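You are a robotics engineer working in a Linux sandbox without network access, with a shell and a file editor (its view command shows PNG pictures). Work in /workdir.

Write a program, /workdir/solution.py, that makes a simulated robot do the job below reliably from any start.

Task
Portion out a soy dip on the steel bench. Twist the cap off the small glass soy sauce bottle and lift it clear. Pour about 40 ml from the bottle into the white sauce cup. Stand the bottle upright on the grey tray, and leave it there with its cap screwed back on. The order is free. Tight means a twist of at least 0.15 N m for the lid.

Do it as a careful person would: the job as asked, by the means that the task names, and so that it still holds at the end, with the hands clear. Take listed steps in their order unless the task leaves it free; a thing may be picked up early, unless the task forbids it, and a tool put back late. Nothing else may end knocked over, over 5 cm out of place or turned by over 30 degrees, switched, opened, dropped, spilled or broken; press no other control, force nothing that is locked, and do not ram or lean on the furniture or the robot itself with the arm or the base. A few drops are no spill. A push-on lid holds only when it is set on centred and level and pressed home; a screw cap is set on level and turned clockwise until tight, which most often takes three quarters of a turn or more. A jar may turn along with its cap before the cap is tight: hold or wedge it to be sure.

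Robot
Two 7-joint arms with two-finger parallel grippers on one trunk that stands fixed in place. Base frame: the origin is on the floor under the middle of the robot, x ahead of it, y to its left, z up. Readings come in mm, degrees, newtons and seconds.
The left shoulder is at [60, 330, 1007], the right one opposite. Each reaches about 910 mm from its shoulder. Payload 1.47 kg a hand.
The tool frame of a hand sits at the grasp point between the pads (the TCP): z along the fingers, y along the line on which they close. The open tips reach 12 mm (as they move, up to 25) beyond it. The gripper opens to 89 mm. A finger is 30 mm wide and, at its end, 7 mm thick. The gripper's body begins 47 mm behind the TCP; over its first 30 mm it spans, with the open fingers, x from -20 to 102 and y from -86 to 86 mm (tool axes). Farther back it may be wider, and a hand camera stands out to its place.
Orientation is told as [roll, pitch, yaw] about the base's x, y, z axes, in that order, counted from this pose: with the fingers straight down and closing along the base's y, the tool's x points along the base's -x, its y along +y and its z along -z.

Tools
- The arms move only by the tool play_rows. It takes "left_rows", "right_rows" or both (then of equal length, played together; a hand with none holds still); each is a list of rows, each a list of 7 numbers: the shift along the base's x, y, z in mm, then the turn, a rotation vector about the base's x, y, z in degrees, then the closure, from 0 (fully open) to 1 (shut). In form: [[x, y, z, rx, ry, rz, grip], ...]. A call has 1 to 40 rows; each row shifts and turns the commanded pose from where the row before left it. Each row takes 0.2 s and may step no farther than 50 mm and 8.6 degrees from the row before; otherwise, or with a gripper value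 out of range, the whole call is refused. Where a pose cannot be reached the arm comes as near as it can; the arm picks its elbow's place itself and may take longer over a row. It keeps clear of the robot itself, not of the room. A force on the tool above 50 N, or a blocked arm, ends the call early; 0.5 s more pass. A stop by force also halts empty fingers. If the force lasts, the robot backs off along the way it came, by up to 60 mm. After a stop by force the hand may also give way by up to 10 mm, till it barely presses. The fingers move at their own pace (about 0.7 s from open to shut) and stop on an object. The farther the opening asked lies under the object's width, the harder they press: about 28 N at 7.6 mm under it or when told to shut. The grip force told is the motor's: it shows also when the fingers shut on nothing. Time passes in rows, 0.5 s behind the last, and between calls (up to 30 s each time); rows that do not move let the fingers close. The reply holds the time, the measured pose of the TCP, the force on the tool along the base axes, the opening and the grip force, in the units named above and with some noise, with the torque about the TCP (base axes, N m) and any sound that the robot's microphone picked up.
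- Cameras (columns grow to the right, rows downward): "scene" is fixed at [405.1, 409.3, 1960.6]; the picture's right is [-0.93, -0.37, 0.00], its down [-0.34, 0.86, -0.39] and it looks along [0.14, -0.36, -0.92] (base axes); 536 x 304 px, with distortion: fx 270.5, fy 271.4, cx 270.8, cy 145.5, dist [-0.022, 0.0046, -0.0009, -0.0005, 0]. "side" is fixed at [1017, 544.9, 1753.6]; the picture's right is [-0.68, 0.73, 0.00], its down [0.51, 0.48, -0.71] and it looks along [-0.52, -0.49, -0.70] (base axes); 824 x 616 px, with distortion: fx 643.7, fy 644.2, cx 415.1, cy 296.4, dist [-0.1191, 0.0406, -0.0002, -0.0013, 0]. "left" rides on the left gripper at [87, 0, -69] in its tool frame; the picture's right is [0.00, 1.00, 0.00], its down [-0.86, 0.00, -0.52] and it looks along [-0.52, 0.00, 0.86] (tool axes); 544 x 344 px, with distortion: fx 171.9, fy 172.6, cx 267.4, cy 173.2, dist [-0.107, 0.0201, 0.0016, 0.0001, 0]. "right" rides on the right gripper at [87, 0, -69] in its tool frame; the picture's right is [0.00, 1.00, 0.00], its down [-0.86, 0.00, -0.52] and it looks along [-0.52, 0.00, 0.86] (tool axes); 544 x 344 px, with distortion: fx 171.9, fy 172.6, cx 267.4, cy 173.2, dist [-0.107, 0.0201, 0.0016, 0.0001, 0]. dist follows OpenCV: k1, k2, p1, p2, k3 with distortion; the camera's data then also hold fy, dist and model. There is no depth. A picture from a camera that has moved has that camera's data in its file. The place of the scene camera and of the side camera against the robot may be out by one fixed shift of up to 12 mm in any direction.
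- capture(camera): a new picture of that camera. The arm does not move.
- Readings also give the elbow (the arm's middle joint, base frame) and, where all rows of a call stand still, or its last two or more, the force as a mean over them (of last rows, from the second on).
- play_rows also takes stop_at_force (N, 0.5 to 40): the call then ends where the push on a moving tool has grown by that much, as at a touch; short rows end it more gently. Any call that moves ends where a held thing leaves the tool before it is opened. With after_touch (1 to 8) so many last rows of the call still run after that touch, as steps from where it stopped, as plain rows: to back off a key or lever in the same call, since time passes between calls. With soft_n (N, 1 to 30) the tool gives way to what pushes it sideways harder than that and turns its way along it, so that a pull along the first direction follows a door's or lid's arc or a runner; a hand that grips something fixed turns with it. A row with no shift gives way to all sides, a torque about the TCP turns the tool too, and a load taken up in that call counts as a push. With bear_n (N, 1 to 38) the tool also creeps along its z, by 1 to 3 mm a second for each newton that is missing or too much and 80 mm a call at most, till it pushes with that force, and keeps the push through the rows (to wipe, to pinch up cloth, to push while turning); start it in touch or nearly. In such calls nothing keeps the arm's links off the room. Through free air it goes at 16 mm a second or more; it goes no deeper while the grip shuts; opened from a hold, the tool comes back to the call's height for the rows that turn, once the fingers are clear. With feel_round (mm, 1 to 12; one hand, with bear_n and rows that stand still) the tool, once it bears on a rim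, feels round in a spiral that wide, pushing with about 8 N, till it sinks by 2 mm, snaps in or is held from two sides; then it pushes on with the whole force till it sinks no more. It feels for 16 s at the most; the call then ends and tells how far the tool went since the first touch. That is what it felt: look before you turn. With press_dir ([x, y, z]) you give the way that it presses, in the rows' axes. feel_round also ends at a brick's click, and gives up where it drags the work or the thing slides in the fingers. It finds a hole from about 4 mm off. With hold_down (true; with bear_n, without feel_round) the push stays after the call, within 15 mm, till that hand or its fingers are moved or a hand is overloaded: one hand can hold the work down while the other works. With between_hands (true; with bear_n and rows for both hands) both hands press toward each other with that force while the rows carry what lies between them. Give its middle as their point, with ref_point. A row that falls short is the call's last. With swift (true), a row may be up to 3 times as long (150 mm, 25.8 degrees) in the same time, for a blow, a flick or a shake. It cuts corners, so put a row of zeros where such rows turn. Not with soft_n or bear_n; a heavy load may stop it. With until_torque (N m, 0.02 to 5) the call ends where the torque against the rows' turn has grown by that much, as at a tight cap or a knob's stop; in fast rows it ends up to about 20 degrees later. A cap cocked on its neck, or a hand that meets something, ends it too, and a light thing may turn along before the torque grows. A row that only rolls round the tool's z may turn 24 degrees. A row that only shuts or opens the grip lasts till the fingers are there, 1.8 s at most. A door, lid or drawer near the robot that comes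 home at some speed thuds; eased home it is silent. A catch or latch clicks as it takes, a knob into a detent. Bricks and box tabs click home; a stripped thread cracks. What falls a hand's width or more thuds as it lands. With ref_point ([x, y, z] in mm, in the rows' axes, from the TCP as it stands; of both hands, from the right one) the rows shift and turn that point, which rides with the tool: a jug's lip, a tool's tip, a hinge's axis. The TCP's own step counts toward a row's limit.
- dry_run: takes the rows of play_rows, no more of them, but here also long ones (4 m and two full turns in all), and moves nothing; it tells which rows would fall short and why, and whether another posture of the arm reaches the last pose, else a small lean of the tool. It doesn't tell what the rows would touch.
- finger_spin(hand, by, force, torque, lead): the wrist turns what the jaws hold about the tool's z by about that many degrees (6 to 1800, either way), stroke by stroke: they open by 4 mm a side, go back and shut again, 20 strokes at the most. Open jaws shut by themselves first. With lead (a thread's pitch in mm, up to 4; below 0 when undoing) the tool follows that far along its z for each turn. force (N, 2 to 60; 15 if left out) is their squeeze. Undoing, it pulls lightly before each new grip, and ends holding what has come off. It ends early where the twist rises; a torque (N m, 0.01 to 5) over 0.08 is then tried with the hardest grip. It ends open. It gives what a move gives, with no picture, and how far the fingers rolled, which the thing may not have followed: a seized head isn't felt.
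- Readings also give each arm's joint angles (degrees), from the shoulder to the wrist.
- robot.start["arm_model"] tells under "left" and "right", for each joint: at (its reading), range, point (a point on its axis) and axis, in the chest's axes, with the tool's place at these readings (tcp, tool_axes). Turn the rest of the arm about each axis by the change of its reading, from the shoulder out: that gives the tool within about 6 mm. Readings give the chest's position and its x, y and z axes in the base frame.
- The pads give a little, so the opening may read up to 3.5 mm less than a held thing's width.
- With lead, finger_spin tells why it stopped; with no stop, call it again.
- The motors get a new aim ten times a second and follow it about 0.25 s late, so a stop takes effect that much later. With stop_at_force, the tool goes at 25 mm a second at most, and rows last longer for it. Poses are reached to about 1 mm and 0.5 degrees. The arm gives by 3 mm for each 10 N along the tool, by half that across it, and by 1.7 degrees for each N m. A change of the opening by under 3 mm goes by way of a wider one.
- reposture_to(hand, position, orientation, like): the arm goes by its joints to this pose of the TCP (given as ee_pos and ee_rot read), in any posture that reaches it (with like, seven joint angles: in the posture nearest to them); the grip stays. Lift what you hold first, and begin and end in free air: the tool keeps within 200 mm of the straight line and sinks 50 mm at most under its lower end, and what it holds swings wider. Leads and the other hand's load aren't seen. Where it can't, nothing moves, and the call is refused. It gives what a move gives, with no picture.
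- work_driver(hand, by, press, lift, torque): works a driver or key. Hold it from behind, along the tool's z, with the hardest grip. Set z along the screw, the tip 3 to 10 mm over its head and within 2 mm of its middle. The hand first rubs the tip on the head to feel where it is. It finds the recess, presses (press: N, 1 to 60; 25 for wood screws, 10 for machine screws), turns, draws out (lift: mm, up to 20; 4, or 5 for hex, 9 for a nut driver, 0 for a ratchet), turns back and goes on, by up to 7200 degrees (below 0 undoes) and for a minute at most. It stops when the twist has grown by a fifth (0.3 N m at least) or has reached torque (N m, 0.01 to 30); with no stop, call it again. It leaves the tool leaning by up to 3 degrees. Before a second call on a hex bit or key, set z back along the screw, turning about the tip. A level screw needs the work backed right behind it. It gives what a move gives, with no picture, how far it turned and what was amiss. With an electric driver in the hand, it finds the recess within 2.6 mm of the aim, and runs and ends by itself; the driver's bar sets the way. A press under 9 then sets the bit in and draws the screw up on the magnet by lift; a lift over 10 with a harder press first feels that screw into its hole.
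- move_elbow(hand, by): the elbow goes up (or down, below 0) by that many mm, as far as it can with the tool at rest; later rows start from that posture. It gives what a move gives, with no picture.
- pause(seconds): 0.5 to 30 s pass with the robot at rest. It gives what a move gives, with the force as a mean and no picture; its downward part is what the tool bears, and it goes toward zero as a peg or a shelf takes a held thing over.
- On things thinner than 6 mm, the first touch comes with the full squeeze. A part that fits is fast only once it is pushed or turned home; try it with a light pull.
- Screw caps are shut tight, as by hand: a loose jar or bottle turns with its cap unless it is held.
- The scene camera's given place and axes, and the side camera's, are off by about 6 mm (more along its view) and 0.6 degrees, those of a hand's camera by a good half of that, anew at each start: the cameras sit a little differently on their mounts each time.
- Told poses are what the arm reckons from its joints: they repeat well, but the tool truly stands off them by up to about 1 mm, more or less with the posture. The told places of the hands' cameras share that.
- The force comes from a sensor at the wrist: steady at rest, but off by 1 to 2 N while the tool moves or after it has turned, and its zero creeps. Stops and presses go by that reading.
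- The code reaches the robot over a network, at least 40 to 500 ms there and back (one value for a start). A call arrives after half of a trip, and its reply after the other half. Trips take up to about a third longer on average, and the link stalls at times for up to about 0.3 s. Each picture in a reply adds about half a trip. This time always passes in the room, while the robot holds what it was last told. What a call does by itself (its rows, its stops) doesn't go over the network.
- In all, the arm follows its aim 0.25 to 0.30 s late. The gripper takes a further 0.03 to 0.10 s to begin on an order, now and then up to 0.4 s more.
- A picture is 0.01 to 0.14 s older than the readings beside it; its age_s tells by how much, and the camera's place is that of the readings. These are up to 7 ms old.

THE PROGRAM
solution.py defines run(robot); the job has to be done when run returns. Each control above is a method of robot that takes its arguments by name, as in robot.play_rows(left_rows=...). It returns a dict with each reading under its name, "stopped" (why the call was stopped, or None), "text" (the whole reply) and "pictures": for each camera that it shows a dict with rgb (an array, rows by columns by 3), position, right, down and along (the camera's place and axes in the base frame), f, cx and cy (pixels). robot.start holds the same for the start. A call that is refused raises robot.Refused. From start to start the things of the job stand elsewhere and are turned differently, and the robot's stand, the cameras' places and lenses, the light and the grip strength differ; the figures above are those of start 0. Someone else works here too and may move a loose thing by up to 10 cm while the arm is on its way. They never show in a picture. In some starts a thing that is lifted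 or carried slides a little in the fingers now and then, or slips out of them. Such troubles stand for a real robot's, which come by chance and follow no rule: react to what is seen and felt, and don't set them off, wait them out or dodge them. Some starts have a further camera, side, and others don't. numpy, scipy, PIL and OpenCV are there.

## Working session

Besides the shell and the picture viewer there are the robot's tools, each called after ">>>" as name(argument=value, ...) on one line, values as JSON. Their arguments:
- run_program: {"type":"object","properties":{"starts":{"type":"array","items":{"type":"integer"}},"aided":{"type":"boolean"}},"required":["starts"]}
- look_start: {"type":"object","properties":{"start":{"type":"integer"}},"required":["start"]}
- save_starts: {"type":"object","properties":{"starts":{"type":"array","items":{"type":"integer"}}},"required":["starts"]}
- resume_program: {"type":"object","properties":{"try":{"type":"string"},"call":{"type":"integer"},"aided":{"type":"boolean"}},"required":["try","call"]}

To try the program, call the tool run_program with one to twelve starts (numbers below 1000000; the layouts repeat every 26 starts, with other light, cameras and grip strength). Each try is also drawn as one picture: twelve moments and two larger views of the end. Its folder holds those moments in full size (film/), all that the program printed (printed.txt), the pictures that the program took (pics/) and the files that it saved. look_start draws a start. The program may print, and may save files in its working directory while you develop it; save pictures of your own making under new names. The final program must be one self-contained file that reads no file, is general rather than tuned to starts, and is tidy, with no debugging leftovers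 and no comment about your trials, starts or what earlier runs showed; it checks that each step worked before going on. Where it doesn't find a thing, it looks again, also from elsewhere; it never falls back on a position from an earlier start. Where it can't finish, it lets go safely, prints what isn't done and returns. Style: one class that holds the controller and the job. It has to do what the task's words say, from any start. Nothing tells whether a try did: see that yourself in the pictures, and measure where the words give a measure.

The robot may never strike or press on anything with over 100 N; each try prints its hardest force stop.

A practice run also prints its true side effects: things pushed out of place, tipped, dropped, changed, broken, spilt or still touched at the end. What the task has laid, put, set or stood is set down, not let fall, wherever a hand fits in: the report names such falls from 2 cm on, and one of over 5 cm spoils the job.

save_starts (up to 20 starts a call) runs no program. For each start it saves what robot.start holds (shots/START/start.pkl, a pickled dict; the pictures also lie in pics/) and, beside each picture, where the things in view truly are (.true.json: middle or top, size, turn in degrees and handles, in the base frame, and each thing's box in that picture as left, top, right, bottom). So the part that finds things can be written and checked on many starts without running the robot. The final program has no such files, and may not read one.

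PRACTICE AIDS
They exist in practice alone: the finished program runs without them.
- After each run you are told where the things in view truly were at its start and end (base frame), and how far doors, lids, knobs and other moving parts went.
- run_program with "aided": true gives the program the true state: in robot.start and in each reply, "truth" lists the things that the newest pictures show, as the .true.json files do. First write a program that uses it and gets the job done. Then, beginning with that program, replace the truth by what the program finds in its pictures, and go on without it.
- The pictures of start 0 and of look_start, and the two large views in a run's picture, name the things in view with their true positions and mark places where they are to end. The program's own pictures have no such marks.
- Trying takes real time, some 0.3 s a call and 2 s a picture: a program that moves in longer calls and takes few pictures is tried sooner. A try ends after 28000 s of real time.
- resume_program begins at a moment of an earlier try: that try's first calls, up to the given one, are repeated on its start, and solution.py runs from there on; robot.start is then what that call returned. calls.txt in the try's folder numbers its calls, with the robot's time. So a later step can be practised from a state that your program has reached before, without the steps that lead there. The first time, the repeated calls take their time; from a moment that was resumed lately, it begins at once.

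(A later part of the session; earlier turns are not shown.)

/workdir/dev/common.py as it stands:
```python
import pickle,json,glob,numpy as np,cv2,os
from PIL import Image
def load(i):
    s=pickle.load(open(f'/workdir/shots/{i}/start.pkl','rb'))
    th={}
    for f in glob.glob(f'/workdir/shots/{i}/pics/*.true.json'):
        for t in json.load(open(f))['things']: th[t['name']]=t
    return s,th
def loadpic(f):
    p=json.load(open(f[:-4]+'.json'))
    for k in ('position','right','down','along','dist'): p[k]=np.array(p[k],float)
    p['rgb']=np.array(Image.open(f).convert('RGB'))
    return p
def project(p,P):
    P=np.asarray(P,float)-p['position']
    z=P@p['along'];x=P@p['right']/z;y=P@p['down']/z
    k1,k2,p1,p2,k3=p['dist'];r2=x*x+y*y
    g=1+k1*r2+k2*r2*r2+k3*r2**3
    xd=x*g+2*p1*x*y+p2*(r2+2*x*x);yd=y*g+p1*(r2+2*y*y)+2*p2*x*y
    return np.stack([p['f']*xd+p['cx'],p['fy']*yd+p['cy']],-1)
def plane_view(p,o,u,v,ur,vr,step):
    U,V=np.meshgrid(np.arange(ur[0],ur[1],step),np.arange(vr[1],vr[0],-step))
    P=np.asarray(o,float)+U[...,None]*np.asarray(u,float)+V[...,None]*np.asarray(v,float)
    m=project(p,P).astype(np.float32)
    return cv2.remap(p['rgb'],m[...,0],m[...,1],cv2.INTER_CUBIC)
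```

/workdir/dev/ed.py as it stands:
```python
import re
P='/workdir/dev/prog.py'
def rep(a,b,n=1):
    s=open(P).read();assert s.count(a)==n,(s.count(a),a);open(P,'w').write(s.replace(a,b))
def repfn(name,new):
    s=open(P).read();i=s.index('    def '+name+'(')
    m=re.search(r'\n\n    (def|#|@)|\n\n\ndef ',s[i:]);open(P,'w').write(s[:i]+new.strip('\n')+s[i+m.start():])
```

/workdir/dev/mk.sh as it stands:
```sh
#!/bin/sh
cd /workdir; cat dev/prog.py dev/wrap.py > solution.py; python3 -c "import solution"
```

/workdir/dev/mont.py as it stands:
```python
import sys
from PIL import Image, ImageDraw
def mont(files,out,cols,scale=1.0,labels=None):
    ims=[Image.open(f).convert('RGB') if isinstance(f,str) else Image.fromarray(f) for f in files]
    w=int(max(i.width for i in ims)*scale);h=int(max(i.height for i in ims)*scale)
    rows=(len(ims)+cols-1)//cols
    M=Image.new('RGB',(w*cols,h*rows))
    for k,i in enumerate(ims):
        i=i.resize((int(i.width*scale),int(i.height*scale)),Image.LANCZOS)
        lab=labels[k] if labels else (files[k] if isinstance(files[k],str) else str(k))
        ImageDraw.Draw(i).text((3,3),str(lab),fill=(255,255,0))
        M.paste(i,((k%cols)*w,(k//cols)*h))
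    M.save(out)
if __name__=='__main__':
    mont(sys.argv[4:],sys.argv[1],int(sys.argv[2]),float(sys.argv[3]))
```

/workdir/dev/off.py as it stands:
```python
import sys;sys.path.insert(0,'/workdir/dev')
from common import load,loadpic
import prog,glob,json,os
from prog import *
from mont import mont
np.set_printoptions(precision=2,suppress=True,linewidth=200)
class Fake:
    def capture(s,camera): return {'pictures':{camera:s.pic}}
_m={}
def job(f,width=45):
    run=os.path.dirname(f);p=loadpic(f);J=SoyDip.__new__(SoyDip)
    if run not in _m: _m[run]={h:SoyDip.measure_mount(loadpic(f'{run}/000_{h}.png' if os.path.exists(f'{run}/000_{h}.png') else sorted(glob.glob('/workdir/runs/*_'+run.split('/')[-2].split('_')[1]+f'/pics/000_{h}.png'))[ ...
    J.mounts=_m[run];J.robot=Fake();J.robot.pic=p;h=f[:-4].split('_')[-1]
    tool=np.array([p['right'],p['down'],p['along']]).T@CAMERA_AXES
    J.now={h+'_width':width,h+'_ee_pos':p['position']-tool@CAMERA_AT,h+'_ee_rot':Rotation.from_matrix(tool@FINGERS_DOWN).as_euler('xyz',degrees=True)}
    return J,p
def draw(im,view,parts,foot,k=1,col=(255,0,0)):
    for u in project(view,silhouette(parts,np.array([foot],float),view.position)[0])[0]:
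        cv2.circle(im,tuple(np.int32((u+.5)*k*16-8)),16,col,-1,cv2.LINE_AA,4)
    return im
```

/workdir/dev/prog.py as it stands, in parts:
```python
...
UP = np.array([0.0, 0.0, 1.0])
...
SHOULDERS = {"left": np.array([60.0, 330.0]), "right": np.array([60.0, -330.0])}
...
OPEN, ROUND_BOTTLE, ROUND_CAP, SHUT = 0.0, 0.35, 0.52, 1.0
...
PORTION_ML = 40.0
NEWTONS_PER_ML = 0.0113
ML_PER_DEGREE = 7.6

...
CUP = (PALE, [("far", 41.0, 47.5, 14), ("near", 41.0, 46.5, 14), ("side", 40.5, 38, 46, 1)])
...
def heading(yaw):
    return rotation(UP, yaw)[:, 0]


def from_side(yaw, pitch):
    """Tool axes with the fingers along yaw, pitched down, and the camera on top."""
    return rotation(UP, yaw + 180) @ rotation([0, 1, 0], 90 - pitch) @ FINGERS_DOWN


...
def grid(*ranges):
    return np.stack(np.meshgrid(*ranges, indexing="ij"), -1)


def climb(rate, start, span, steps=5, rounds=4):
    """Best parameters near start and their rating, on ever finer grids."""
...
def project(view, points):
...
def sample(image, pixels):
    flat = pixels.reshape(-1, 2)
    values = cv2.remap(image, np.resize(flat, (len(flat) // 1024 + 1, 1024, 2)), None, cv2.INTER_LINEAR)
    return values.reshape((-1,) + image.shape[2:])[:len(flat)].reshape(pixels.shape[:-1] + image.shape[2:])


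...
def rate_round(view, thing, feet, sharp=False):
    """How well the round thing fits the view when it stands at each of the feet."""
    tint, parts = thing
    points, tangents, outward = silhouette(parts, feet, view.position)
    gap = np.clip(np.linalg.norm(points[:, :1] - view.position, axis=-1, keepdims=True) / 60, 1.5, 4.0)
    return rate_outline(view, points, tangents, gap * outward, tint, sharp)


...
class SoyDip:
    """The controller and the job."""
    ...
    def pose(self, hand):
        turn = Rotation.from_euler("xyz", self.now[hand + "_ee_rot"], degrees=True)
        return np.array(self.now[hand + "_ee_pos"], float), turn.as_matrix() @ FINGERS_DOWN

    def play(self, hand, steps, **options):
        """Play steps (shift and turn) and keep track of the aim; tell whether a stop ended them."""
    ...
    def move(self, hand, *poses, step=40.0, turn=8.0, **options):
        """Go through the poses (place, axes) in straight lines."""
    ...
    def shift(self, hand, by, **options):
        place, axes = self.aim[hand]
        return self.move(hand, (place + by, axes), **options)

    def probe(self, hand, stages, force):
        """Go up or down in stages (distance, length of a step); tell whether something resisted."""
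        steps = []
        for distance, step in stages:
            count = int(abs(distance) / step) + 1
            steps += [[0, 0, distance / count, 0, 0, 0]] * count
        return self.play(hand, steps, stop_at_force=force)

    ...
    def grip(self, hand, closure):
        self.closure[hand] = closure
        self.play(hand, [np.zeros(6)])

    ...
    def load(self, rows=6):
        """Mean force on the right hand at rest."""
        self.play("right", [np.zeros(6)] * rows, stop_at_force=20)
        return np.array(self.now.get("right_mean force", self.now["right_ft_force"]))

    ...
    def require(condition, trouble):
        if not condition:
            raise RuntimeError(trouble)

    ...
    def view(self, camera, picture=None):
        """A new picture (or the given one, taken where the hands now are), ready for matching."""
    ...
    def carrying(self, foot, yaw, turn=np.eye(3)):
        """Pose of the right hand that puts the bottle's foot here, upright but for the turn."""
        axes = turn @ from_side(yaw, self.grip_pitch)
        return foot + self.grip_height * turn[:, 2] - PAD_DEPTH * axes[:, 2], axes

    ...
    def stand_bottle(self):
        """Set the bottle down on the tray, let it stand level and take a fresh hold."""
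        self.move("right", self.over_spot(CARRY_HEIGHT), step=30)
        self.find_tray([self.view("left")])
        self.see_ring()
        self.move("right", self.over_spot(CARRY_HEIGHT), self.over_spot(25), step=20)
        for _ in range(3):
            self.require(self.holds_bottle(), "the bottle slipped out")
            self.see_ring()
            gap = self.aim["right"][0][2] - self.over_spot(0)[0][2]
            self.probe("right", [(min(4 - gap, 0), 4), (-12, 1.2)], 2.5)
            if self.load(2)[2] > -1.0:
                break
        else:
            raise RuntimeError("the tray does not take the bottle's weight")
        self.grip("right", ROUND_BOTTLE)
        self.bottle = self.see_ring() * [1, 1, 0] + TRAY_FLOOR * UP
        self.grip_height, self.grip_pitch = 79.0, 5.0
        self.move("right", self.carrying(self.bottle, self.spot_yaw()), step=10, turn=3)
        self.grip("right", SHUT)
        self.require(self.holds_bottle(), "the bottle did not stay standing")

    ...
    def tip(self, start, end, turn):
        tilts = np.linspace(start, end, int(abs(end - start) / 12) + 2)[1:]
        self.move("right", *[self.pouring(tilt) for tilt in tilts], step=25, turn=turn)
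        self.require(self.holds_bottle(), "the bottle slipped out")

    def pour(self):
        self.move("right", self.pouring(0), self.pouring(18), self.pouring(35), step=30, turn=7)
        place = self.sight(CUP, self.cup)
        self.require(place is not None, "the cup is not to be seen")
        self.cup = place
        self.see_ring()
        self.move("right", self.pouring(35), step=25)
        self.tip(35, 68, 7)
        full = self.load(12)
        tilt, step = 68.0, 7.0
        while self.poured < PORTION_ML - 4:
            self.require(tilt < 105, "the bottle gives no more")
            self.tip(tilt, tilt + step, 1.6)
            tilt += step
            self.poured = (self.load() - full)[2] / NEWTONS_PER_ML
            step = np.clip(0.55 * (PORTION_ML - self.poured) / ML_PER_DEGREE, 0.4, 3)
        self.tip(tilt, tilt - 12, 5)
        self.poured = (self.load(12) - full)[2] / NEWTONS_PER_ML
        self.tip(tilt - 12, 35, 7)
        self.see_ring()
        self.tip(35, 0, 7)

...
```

View /workdir/v/cal2.png

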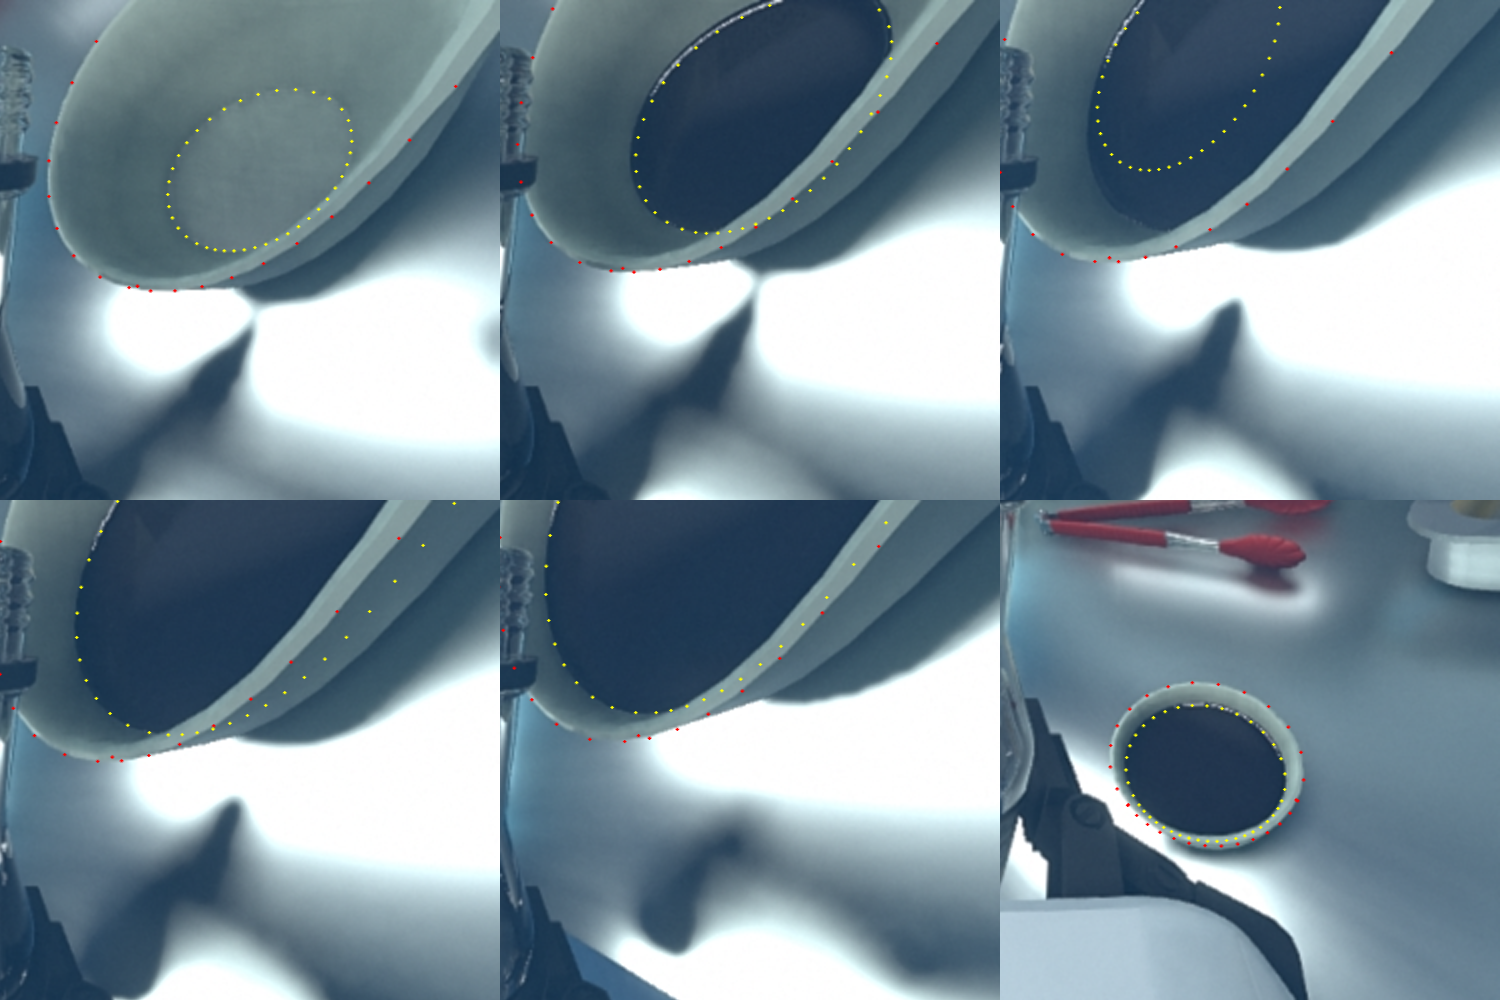

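```bash
cd /workdir && tail -2 runs/013_start2/calls.txt; cat > dev/exp12.py <<'E'


def run(robot):
    np.set_printoptions(precision=2,suppress=True,linewidth=200)
    J=SoyDip.__new__(SoyDip);J.robot=robot;J.now=robot.start
    J.aim={h:J.pose(h) for h in SHOULDERS};J.closure={h:SHUT for h in SHOULDERS}
    J.cup=np.array([667.,-235,940]);J.grip_height=80.;J.grip_pitch=5.
    print(np.mean([J.load(1)[2] for _ in range(12)]))
    B=np.array([700.,-60,940]);yaw=60
    J.move('right',J.carrying(B+70*UP,yaw),J.carrying(B+8*UP,yaw),step=20)
    J.probe('right',[(-14,1.5)],2.5)
    J.grip('right',OPEN)
    for back,h,p in((70,84,10),(115,105,10),(115,40,5)):
        J.move('right',(B-back*heading(yaw)+h*UP,from_side(yaw,p)),step=20);J.play('right',[np.zeros(6)])
        r=robot.capture(camera='right')
    print([(x['centre'],x['tilt']) for x in r['truth'] if 'sauce' in x['name']])
    J.shift('right',120*UP)
    for yaw,back,h,p in((45,60,130,20),(45,20,100,35),(30,-10,100,60),(0,20,100,35),(-20,20,100,35)):
        J.move('right',(J.cup-back*heading(yaw)+h*UP,from_side(yaw,p)),step=20);J.play('right',[np.zeros(6)])
        r=robot.capture(camera='right')
E
cat dev/prog.py dev/exp12.py > solution.py
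```

```text
171 203.6 s capture
172 203.9 s capture
```

>>> resume_program(try="013_start2", call=170, aided=true)

```text
start 2: the program crashed; ended at 231 s after 22 calls; force stops 0; side effects: soy/cap is still touched; sauce cup is still touched; picture: runs/014_start2/film.png
truly, at the start (base frame, mm): soy sauce bottle middle [795.0, -56.0, 1031.0], turned 20.0 degrees; sauce cup middle [667.0, -235.0, 964.0], turned -104.0 degrees; service tray middle [673.0, 431.0, 950.0], turned 90.0 degrees
truly, at the end (base frame, mm): soy sauce bottle middle [699.0, -61.0, 1031.0], turned 11.0 degrees; sauce cup middle [669.0, -235.0, 965.0], turned -104.0 degrees; service tray middle [673.0, 431.0, 950.0], turned 90.0 degrees; lid middle [569.0, 426.0, 1182.0], turned -14.0 degrees; tongs middle [880.0, -85.0, 955.0], turned -87.0 degrees; corn cob piece middle [874.0, -307.0, 957.0], turned -90.0 degrees; corn cob piece middle [888.0, -358.0, 957.0], turned -53.0 degrees; corn pan middle [910.0, -355.0, 965.0], turned -90.0 degrees; corn cob piece middle [944.0, -328.0, 957.0], turned -16.0 degrees; pumpkin slice middle [999.0, -60.0, 956.0], turned -89.0 degrees; dish lid middle [1000.0, -60.0, 987.0], turned -89.0 degrees; long dish middle [1000.0, -60.0, 958.0], turned -89.0 degrees; corn cob piece middle [930.0, -402.0, 957.0], turned 21.0 degrees; dish lid middle [875.0, 270.0, 987.0], turned -92.0 degrees; firm tofu block middle [875.0, 270.0, 957.0], turned -92.0 degrees; long dish middle [875.0, 270.0, 958.0], turned -92.0 degrees
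-1.3575
Traceback (most recent call last):
  File "solution.py", line 668, in run
    J.move('right',(B-back*heading(yaw)+h*UP,from_side(yaw,p)),step=20);J.play('right',[np.zeros(6)])
    ~~~~~~^^^^^^^^^^^^^^^^^^^^^^^^^^^^^^^^^^^^^^^^^^^^^^^^^^^^^^^^^^^^^
  File "solution.py", line 265, in move
    return self.play(hand, steps, **options)
           ~~~~~~~~~^^^^^^^^^^^^^^^^^^^^^^^^
  File "solution.py", line 255, in play
    raise RuntimeError(f"the {hand} hand did not get there ({self.now['stopped']})")
RuntimeError: the right hand did not get there (None)
```

```bash
cd /workdir && python3 dev/mont.py v/m3.png 3 1.0 runs/014_start2/pics/*_right.png runs/010_start2/pics/012_right.png
```

```text
(no output)
```

View /workdir/v/m3.png

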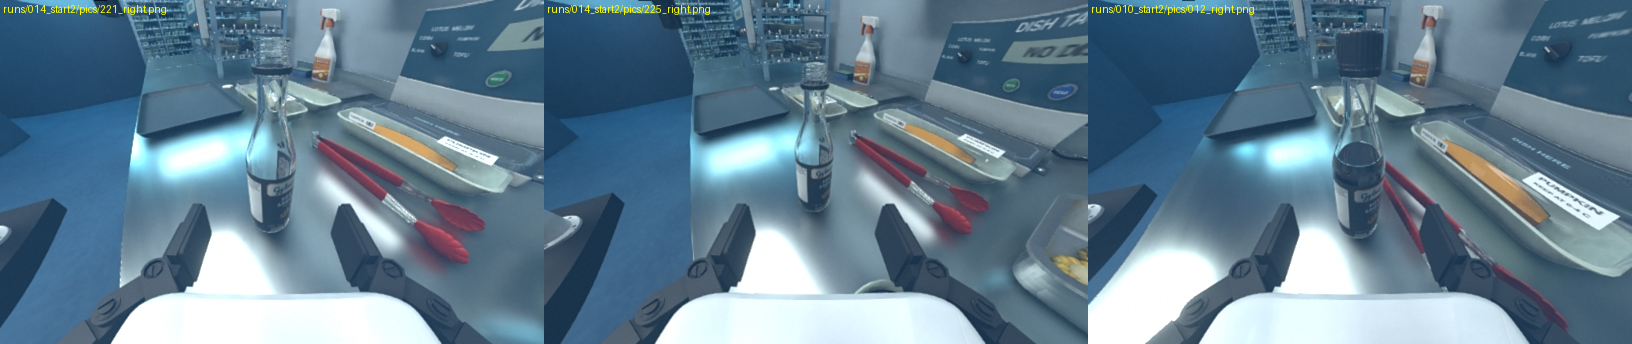

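```bash
cd /workdir && sed -i 's/((70,84,10),(115,105,10),(115,40,5))/((70,100,10),)/; s/J.shift(.right.,120\*UP)/J.shift("right",150*UP)/; s/for yaw,back,h,p in(.*/for yaw,back,h,p in((45,90,130,25),(30,20,130,40),(20,-10,100,70),(0,50,130,30),(-20,60,130,30)):/' dev/exp12.py && cat dev/prog.py dev/exp12.py > solution.py
```

```text
(no output)
```

>>> resume_program(try="013_start2", call=170, aided=true)

```text
start 2: the program ran to its end; ended at 245 s after 34 calls; force stops 0; side effects: soy/cap is still touched; picture: runs/015_start2/film.png
truly, at the start (base frame, mm): soy sauce bottle middle [795.0, -56.0, 1031.0], turned 20.0 degrees; sauce cup middle [667.0, -235.0, 964.0], turned -104.0 degrees; service tray middle [673.0, 431.0, 950.0], turned 90.0 degrees
truly, at the end (base frame, mm): soy sauce bottle middle [699.0, -62.0, 1031.0], turned 11.0 degrees; sauce cup middle [667.0, -235.0, 964.0], turned -103.0 degrees; service tray middle [673.0, 431.0, 950.0], turned 90.0 degrees; lid middle [569.0, 425.0, 1181.0], turned -14.0 degrees; corn cob piece middle [874.0, -307.0, 957.0], turned -90.0 degrees; tongs middle [880.0, -85.0, 955.0], turned -87.0 degrees; corn cob piece middle [888.0, -358.0, 957.0], turned -53.0 degrees; corn pan middle [910.0, -355.0, 965.0], turned -90.0 degrees; corn cob piece middle [944.0, -328.0, 957.0], turned -16.0 degrees; corn cob piece middle [930.0, -402.0, 957.0], turned 21.0 degrees; dish lid middle [875.0, 270.0, 987.0], turned -92.0 degrees; firm tofu block middle [875.0, 270.0, 957.0], turned -92.0 degrees; long dish middle [875.0, 270.0, 958.0], turned -92.0 degrees; dish lid middle [1000.0, -60.0, 987.0], turned -89.0 degrees; pumpkin slice middle [999.0, -60.0, 956.0], turned -89.0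 degrees; long dish middle [1000.0, -60.0, 958.0], turned -89.0 degrees
-1.3566666666666665
[([699.0, -62.0, 1031.0], 0), ([667.0, -235.0, 964.0], 0)]
```

```bash
cd /workdir && python3 dev/mont.py v/m3.png 3 1.0 runs/015_start2/pics/*_right.png
```

```text
(no output)
```

View /workdir/v/m3.png

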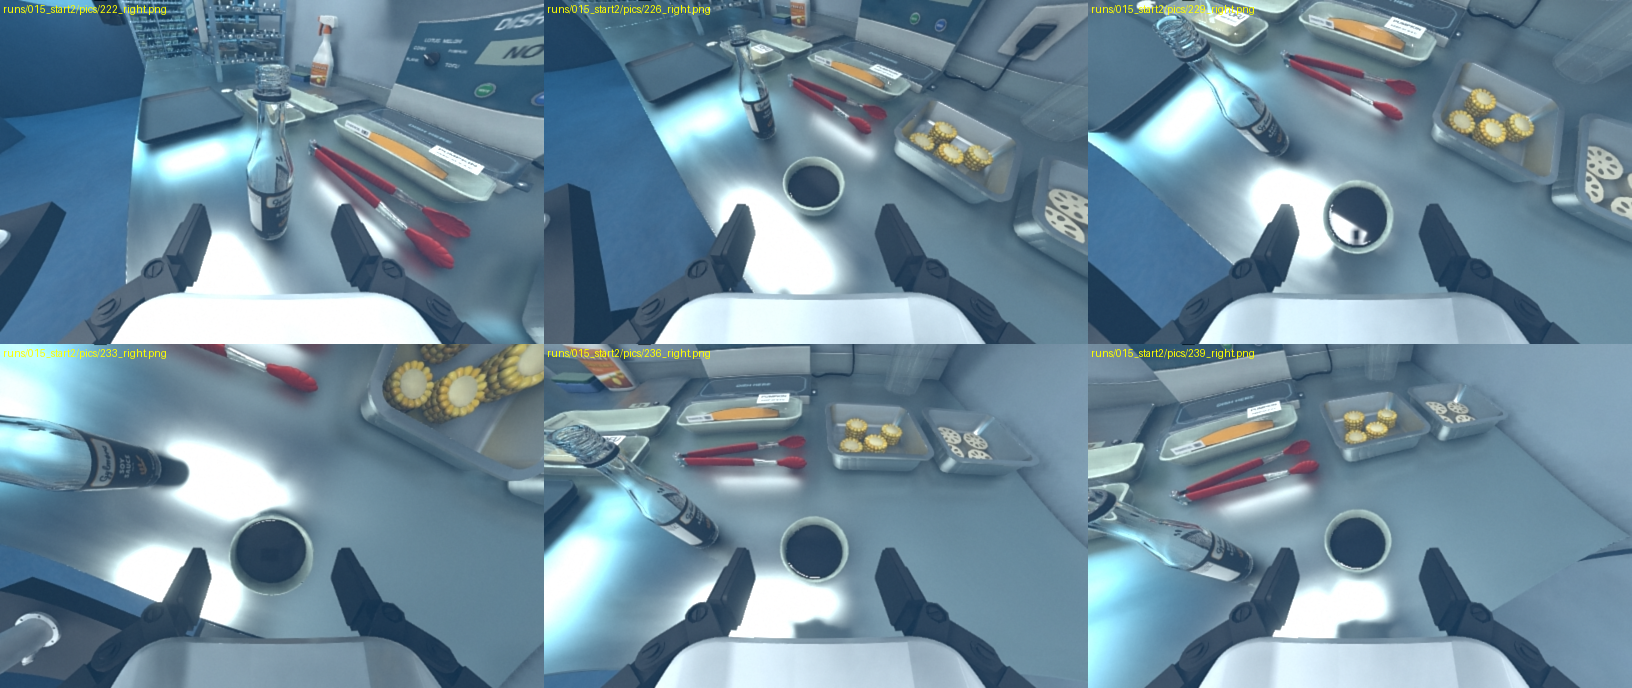

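```bash
cd /workdir && cat > dev/cal3.py <<'E'
from off import *
c0=np.array([667.,-235,940])
def prep(f,c0):
    J,p=job(f);v=J.view('right')
    c,r=climb(lambda at:rate_round(v,CUP,at,True),c0,[3,3,0],9)
    v.c=c
    im=cv2.morphologyEx(np.ascontiguousarray(p['rgb']),cv2.MORPH_OPEN,np.ones((3,3),np.uint8)).astype(np.float32)
    v.g=cv2.GaussianBlur(im[...,1],(0,0),.7);v.rgb=p['rgb']
    return v
def rate(v,t,ab=False):
    a=np.linspace(0,2*np.pi,120,endpoint=False);rad=np.stack([np.cos(a),np.sin(a),0*a],-1);c=v.c
    pts=c+t[:,0,None,None]*rad+t[:,1,None,None]*UP
    d=v.position-pts;k=(c[2]+48-pts[...,2])/d[...,2];hit=pts+k[...,None]*d
    vis=np.linalg.norm(hit[...,:2]-c[:2],axis=-1)<37
    o,n=project(v,pts+.6*rad),project(v,pts-.6*rad)
    s=np.tanh((sample(v.g,o)-sample(v.g,n))/60)*sample(v.clear,o)*sample(v.clear,n)*vis
    return (np.abs(s) if ab else s).mean(1)
V=[prep(f,c0) for f in sorted(glob.glob('/workdir/runs/015_start2/pics/*_right.png'))[1:]]
for v in V: print(v.c-c0,climb(lambda t:rate(v,t),[35,30],[4,6],21))
print('joint',climb(lambda t:sum(rate(v,t) for v in V),[35,30],[4,6],21))
fs=sorted(glob.glob('/workdir/runs/013_start2/pics/*_right.png'))[:9]
W=np.array([-2.377,-2.236,-2.120,-2.004,-1.856,-1.704,-1.529,-1.365,-1.365])+2.38
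for i,f in enumerate(fs):
    v=prep(f,c0)
    r0=[23,28,30,32,33,34,35,36,36][i]
    print(i,'%.3f'%W[i],climb(lambda t:rate(v,t,i==0),[r0,5+27*W[i]],[3,7],31),[ (r,round(float(climb(lambda t:rate(v,t,i==0),[r,5+27*W[i]],[0,7],31)[0][1]),1)) for r in (r0-2,r0-1,r0,r0+1)])
for s,n,c in((1,77,(637,-120)),(2,79,(667,-235)),(4,80,(700,-140))):
    v=prep(f'/workdir/runs/010_start{s}/pics/0{n}_right.png',np.r_[c,940.])
    print(s,climb(lambda t:rate(v,t),[32,20],[4,8],21))
E
cd dev && python3 cal3.py
```

```text
[4.53 3.12 0.  ] (array([35.52, 29.22]), 0.17565268278121948)
[1.31 0.12 0.  ] (array([35.87, 34.94]), 0.34395459294319153)
[1.09 1.43 0.  ] (array([34.6 , 36.33]), 0.18305911123752594)
[4.15 0.96 0.  ] (array([34.48, 34.24]), 0.22214481234550476)
[0.46 0.23 0.  ] (array([34.63, 37.22]), 0.416477233171463)
joint (array([34.78, 37.22]), 1.1745362281799316)
0 0.003 (array([23.98,  2.02]), 0.07178939133882523) [(21, 6.9), (22, 5.4), (23, 3.5), (24, 2.1)]
1 0.144 (array([28.28,  9.1 ]), 0.1774459332227707) [(26, 12.4), (27, 11.0), (28, 9.5), (29, 8.4)]
2 0.260 (array([31.14, 13.09]), 0.10373037308454514) [(28, 16.6), (29, 15.6), (30, 14.5), (31, 13.3)]
3 0.376 (array([33.08, 17.63]), 0.06587889790534973) [(30, 20.8), (31, 19.8), (32, 18.8), (33, 17.7)]
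4 0.524 (array([35.34, 20.22]), 0.06061333045363426) [(31, 24.7), (32, 23.7), (33, 22.7), (34, 21.8)]
5 0.676 (array([35.11, 24.4 ]), 0.07034706324338913) [(32, 27.6), (33, 26.6), (34, 25.7), (35, 24.5)]
6 0.851 (array([35.2 , 29.24]), 0.0765107199549675) [(33, 31.2), (34, 30.4), (35, 29.4), (36, 28.2)]
7 1.015 (array([36.23, 33.06]), 0.08685926347970963) [(34, 35.1), (35, 34.3), (36, 33.3), (37, 32.3)]
8 1.015 (array([35.2 , 39.63]), 0.4021344482898712) [(34, 34.7), (35, 38.7), (36, 36.3), (37, 33.3)]
1 (array([32.47, 24.63]), 0.28982600569725037)
2 (array([32.99, 28.95]), 0.3234744966030121)
4 (array([32.95, 27.01]), 0.31773293018341064)
```

```bash
cd /workdir && cat > dev/cal4.py <<'E'
from off import *
from scipy.optimize import least_squares
def go(f,c0,r0,z0,sign=1):
    J,p=job(f);v=J.view('right');cam=v.position-c0
    im=cv2.GaussianBlur(np.float32(p['rgb']),(0,0),.6)
    g=grid(np.arange(-50,50,.3),np.arange(-50,50,.3),[48])[:,:,0]
    pic=np.uint8(sample(im,project(v,c0+g))).copy()
    a=np.linspace(0,2*np.pi,90,endpoint=False);rad=np.stack([np.cos(a),np.sin(a),0*a],-1)
    L=np.log(im+5);green=L[...,1]-L[...,2]
    def edges(cen,r,span,img,sg):
        rr=np.arange(r-span,r+span,.1);pts=cen+rad[:,None]*rr[:,None]
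        px=project(v,c0+pts+48*UP);s=sample(img,px);ok=sample(v.clear,px).min(1)>.5
        d=sg*(s[:,8:]-s[:,:-8]);i=d.argmax(1)+4
        return pts[np.arange(len(a)),i][:,:2],ok
    def fit(P,x0): return least_squares(lambda x:np.linalg.norm(P-x[:2],axis=1)-x[2],x0,loss='cauchy',f_scale=.4).x
    P,ok=edges(np.zeros(3),41,4,green,-1);R=fit(P[ok],[0,0,41])
    for q in P[ok]: cv2.circle(pic,(int((q[1]+50)/.3),int((q[0]+50)/.3)),1,(255,0,0),-1)
    k=(cam[2]-48)/(cam[2]-z0);cen=np.r_[R[:2],0]+(1-k)*cam*[1,1,0]
    Q,ok=edges(cen,r0*k,3,green if sign>0 else -im[...,1],1);ok&=np.linalg.norm(Q-R[:2],axis=1)<35.8
    for q in Q[ok]: cv2.circle(pic,(int((q[1]+50)/.3),int((q[0]+50)/.3)),1,(255,255,0),-1)
    def res(x):
        k=(cam[2]-48)/(cam[2]-x[1]);return np.linalg.norm(Q[ok]-R[:2]-(1-k)*cam[:2],axis=1)-x[0]*k
    x=least_squares(res,[r0,z0],loss='cauchy',f_scale=.3).x
    print(f[-30:],'cam',cam,'rim',R,'pool',x,ok.sum());return pic
c0=np.array([667.,-235,940]);out=[]
for f in sorted(glob.glob('/workdir/runs/015_start2/pics/*_right.png'))[1:]: out.append(go(f,c0,35.5,33))
fs=sorted(glob.glob('/workdir/runs/013_start2/pics/*_right.png'))[:9]
for f,r,z in zip(fs,[23,28,31,33,34,35,35.5,36,36],[3,9,13,17,21,25,29,33,33]): out.append(go(f,c0,r,z,z-4))
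for s,n,c in((1,77,(637,-120)),(2,79,(667,-235)),(4,80,(700,-140))): out.append(go(f'/workdir/runs/010_start{s}/pics/0{n}_right.png',np.r_[c,940.],33,19))
out=[out[i] for i in (0,1,2,3,5,6,13,15)]
cv2.imwrite('/workdir/v/cal2.png',np.vstack([np.hstack(out[i:i+4]) for i in (0,4)])[...,::-1])
E
cd dev && python3 cal4.py
```

```text
/015_start2/pics/226_right.png cam [-86.01 -81.91 241.22] rim [ 0.59  1.03 41.79] pool [35.56 32.48] 56
/015_start2/pics/229_right.png cam [-17.35  -6.23 244.81] rim [ 0.73  1.04 41.19] pool [35.45 33.06] 67
/015_start2/pics/233_right.png cam [ 64.02  27.27 198.95] rim [ 1.66  1.03 40.87] pool [34.87 34.47] 33
/015_start2/pics/236_right.png cam [-68.17   3.55 243.05] rim [ 1.32  0.09 41.3 ] pool [33.39 37.35] 68
/015_start2/pics/239_right.png cam [-72.54  30.55 242.75] rim [ 1.01  0.05 41.45] pool [35.04 33.77] 64
/013_start2/pics/078_right.png cam [-44.67 -48.29 130.93] rim [-0.01 -0.27 40.66] pool [23.63  3.63] 68
/013_start2/pics/096_right.png cam [-42.3  -49.72 118.09] rim [-0.15 -0.41 40.69] pool [28.02 10.28] 41
/013_start2/pics/113_right.png cam [-41.57 -49.37 112.92] rim [ 0.08 -0.36 40.68] pool [30.67 14.3 ] 35
/013_start2/pics/130_right.png cam [-40.76 -49.81 108.87] rim [-0.5  -0.47 40.36] pool [32.48 19.43] 32
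/013_start2/pics/147_right.png cam [-39.67 -50.04 108.32] rim [-0.19 -0.37 40.54] pool [34.8  21.65] 31
/013_start2/pics/164_right.png cam [-39.77 -50.27 108.87] rim [-0.13 -0.63 40.56] pool [35.31 25.62] 30
/013_start2/pics/181_right.png cam [-38.54 -50.74 109.17] rim [-0.19 -0.53 40.54] pool [35.64 29.92] 30
/013_start2/pics/197_right.png cam [-37.23 -51.42 109.43] rim [-0.02 -0.48 40.68] pool [36.41 33.81] 28
/013_start2/pics/199_right.png cam [-60.67 -47.12 236.12] rim [ 0.02  0.68 41.43] pool [35.59 34.68] 58
/010_start1/pics/077_right.png cam [-47.06 -56.04 235.19] rim [-0.26  0.14 41.62] pool [32.11 20.55] 68
/010_start2/pics/079_right.png cam [-60.34 -46.98 238.51] rim [ 0.14  0.78 41.43] pool [34.01 20.96] 62
/010_start4/pics/080_right.png cam [-51.23 -49.58 227.6 ] rim [-0.79  0.57 41.46] pool [33.02 21.57] 65
```

View /workdir/v/cal2.png

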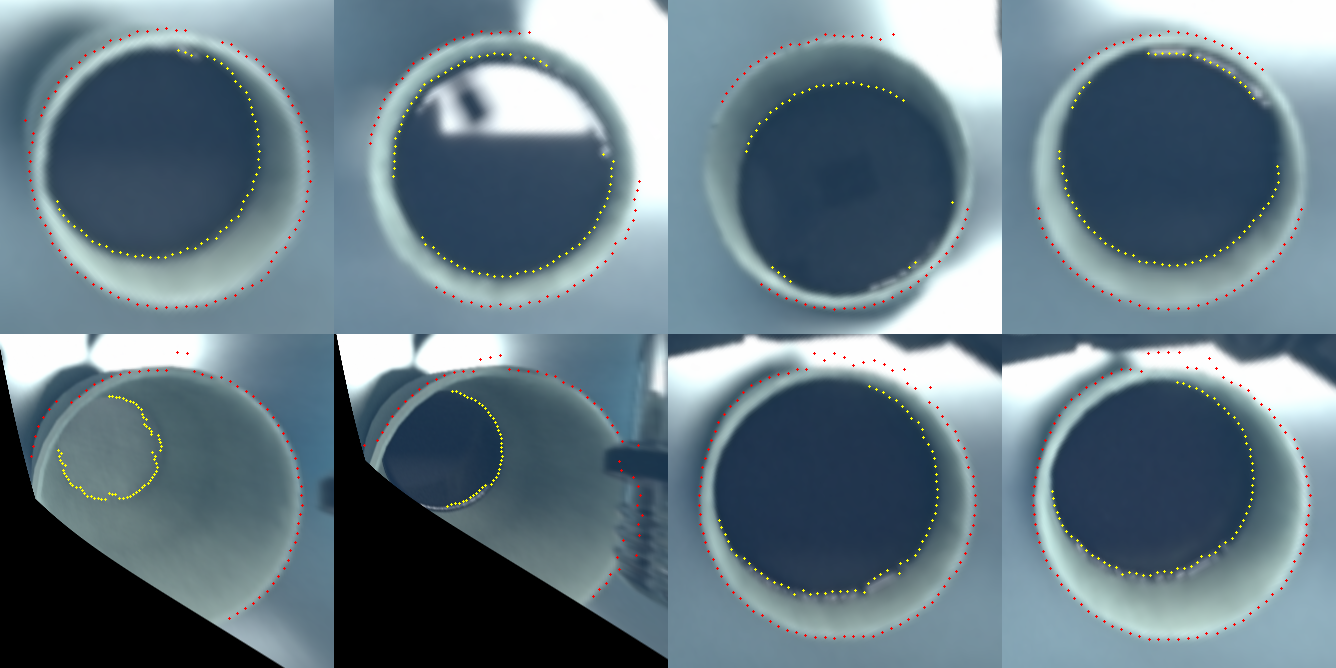

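```bash
cd /workdir
python3 - <<'E'
import sys;sys.path.insert(0,'dev')
from ed import *
rep("NEWTONS_PER_ML = 0.0113\nML_PER_DEGREE = 7.6","NEWTONS_PER_ML = 0.0105\nML_PER_DEGREE = 8.5")
repfn('load','''
    def weight(self, readings):
        """What the right hand bears: the mean of short readings, each with a fresh zero."""
        forces = []
        for _ in range(readings):
            self.play("right", [np.zeros(6)], stop_at_force=20)
            forces.append(self.now.get("right_mean force", self.now["right_ft_force"])[2])
        return -np.mean(forces)
''')
rep("if self.load(2)[2] > -1.0:","if self.weight(1) < 1.0:")
rep('''        full = self.load(12)
        tilt, step = 68.0, 7.0
        while self.poured < PORTION_ML - 4:
            self.require(tilt < 105, "the bottle gives no more")
            self.tip(tilt, tilt + step, 1.6)
            tilt += step
            self.poured = (self.load() - full)[2] / NEWTONS_PER_ML
            step = np.clip(0.55 * (PORTION_ML - self.poured) / ML_PER_DEGREE, 0.4, 3)
        self.tip(tilt, tilt - 12, 5)
        self.poured = (self.load(12) - full)[2] / NEWTONS_PER_ML
''','''        full = self.weight(10)
        tilt, step = 68.0, 9.0
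        while self.poured < PORTION_ML - 4:
            self.require(tilt < 105, "the bottle gives no more")
            self.tip(tilt, tilt + step, 1.6)
            tilt += step
            self.now = self.robot.pause(seconds=1)
            self.poured = (full - self.weight(2 if self.poured < 8 else 5)) / NEWTONS_PER_ML
            step = np.clip(0.7 * (PORTION_ML - self.poured) / ML_PER_DEGREE, 0.3, 2.5)
        self.tip(tilt, tilt - 12, 5)
        self.poured = (full - self.weight(8)) / NEWTONS_PER_ML
''')
E
sh dev/mk.sh
```

```text
(no output)
```

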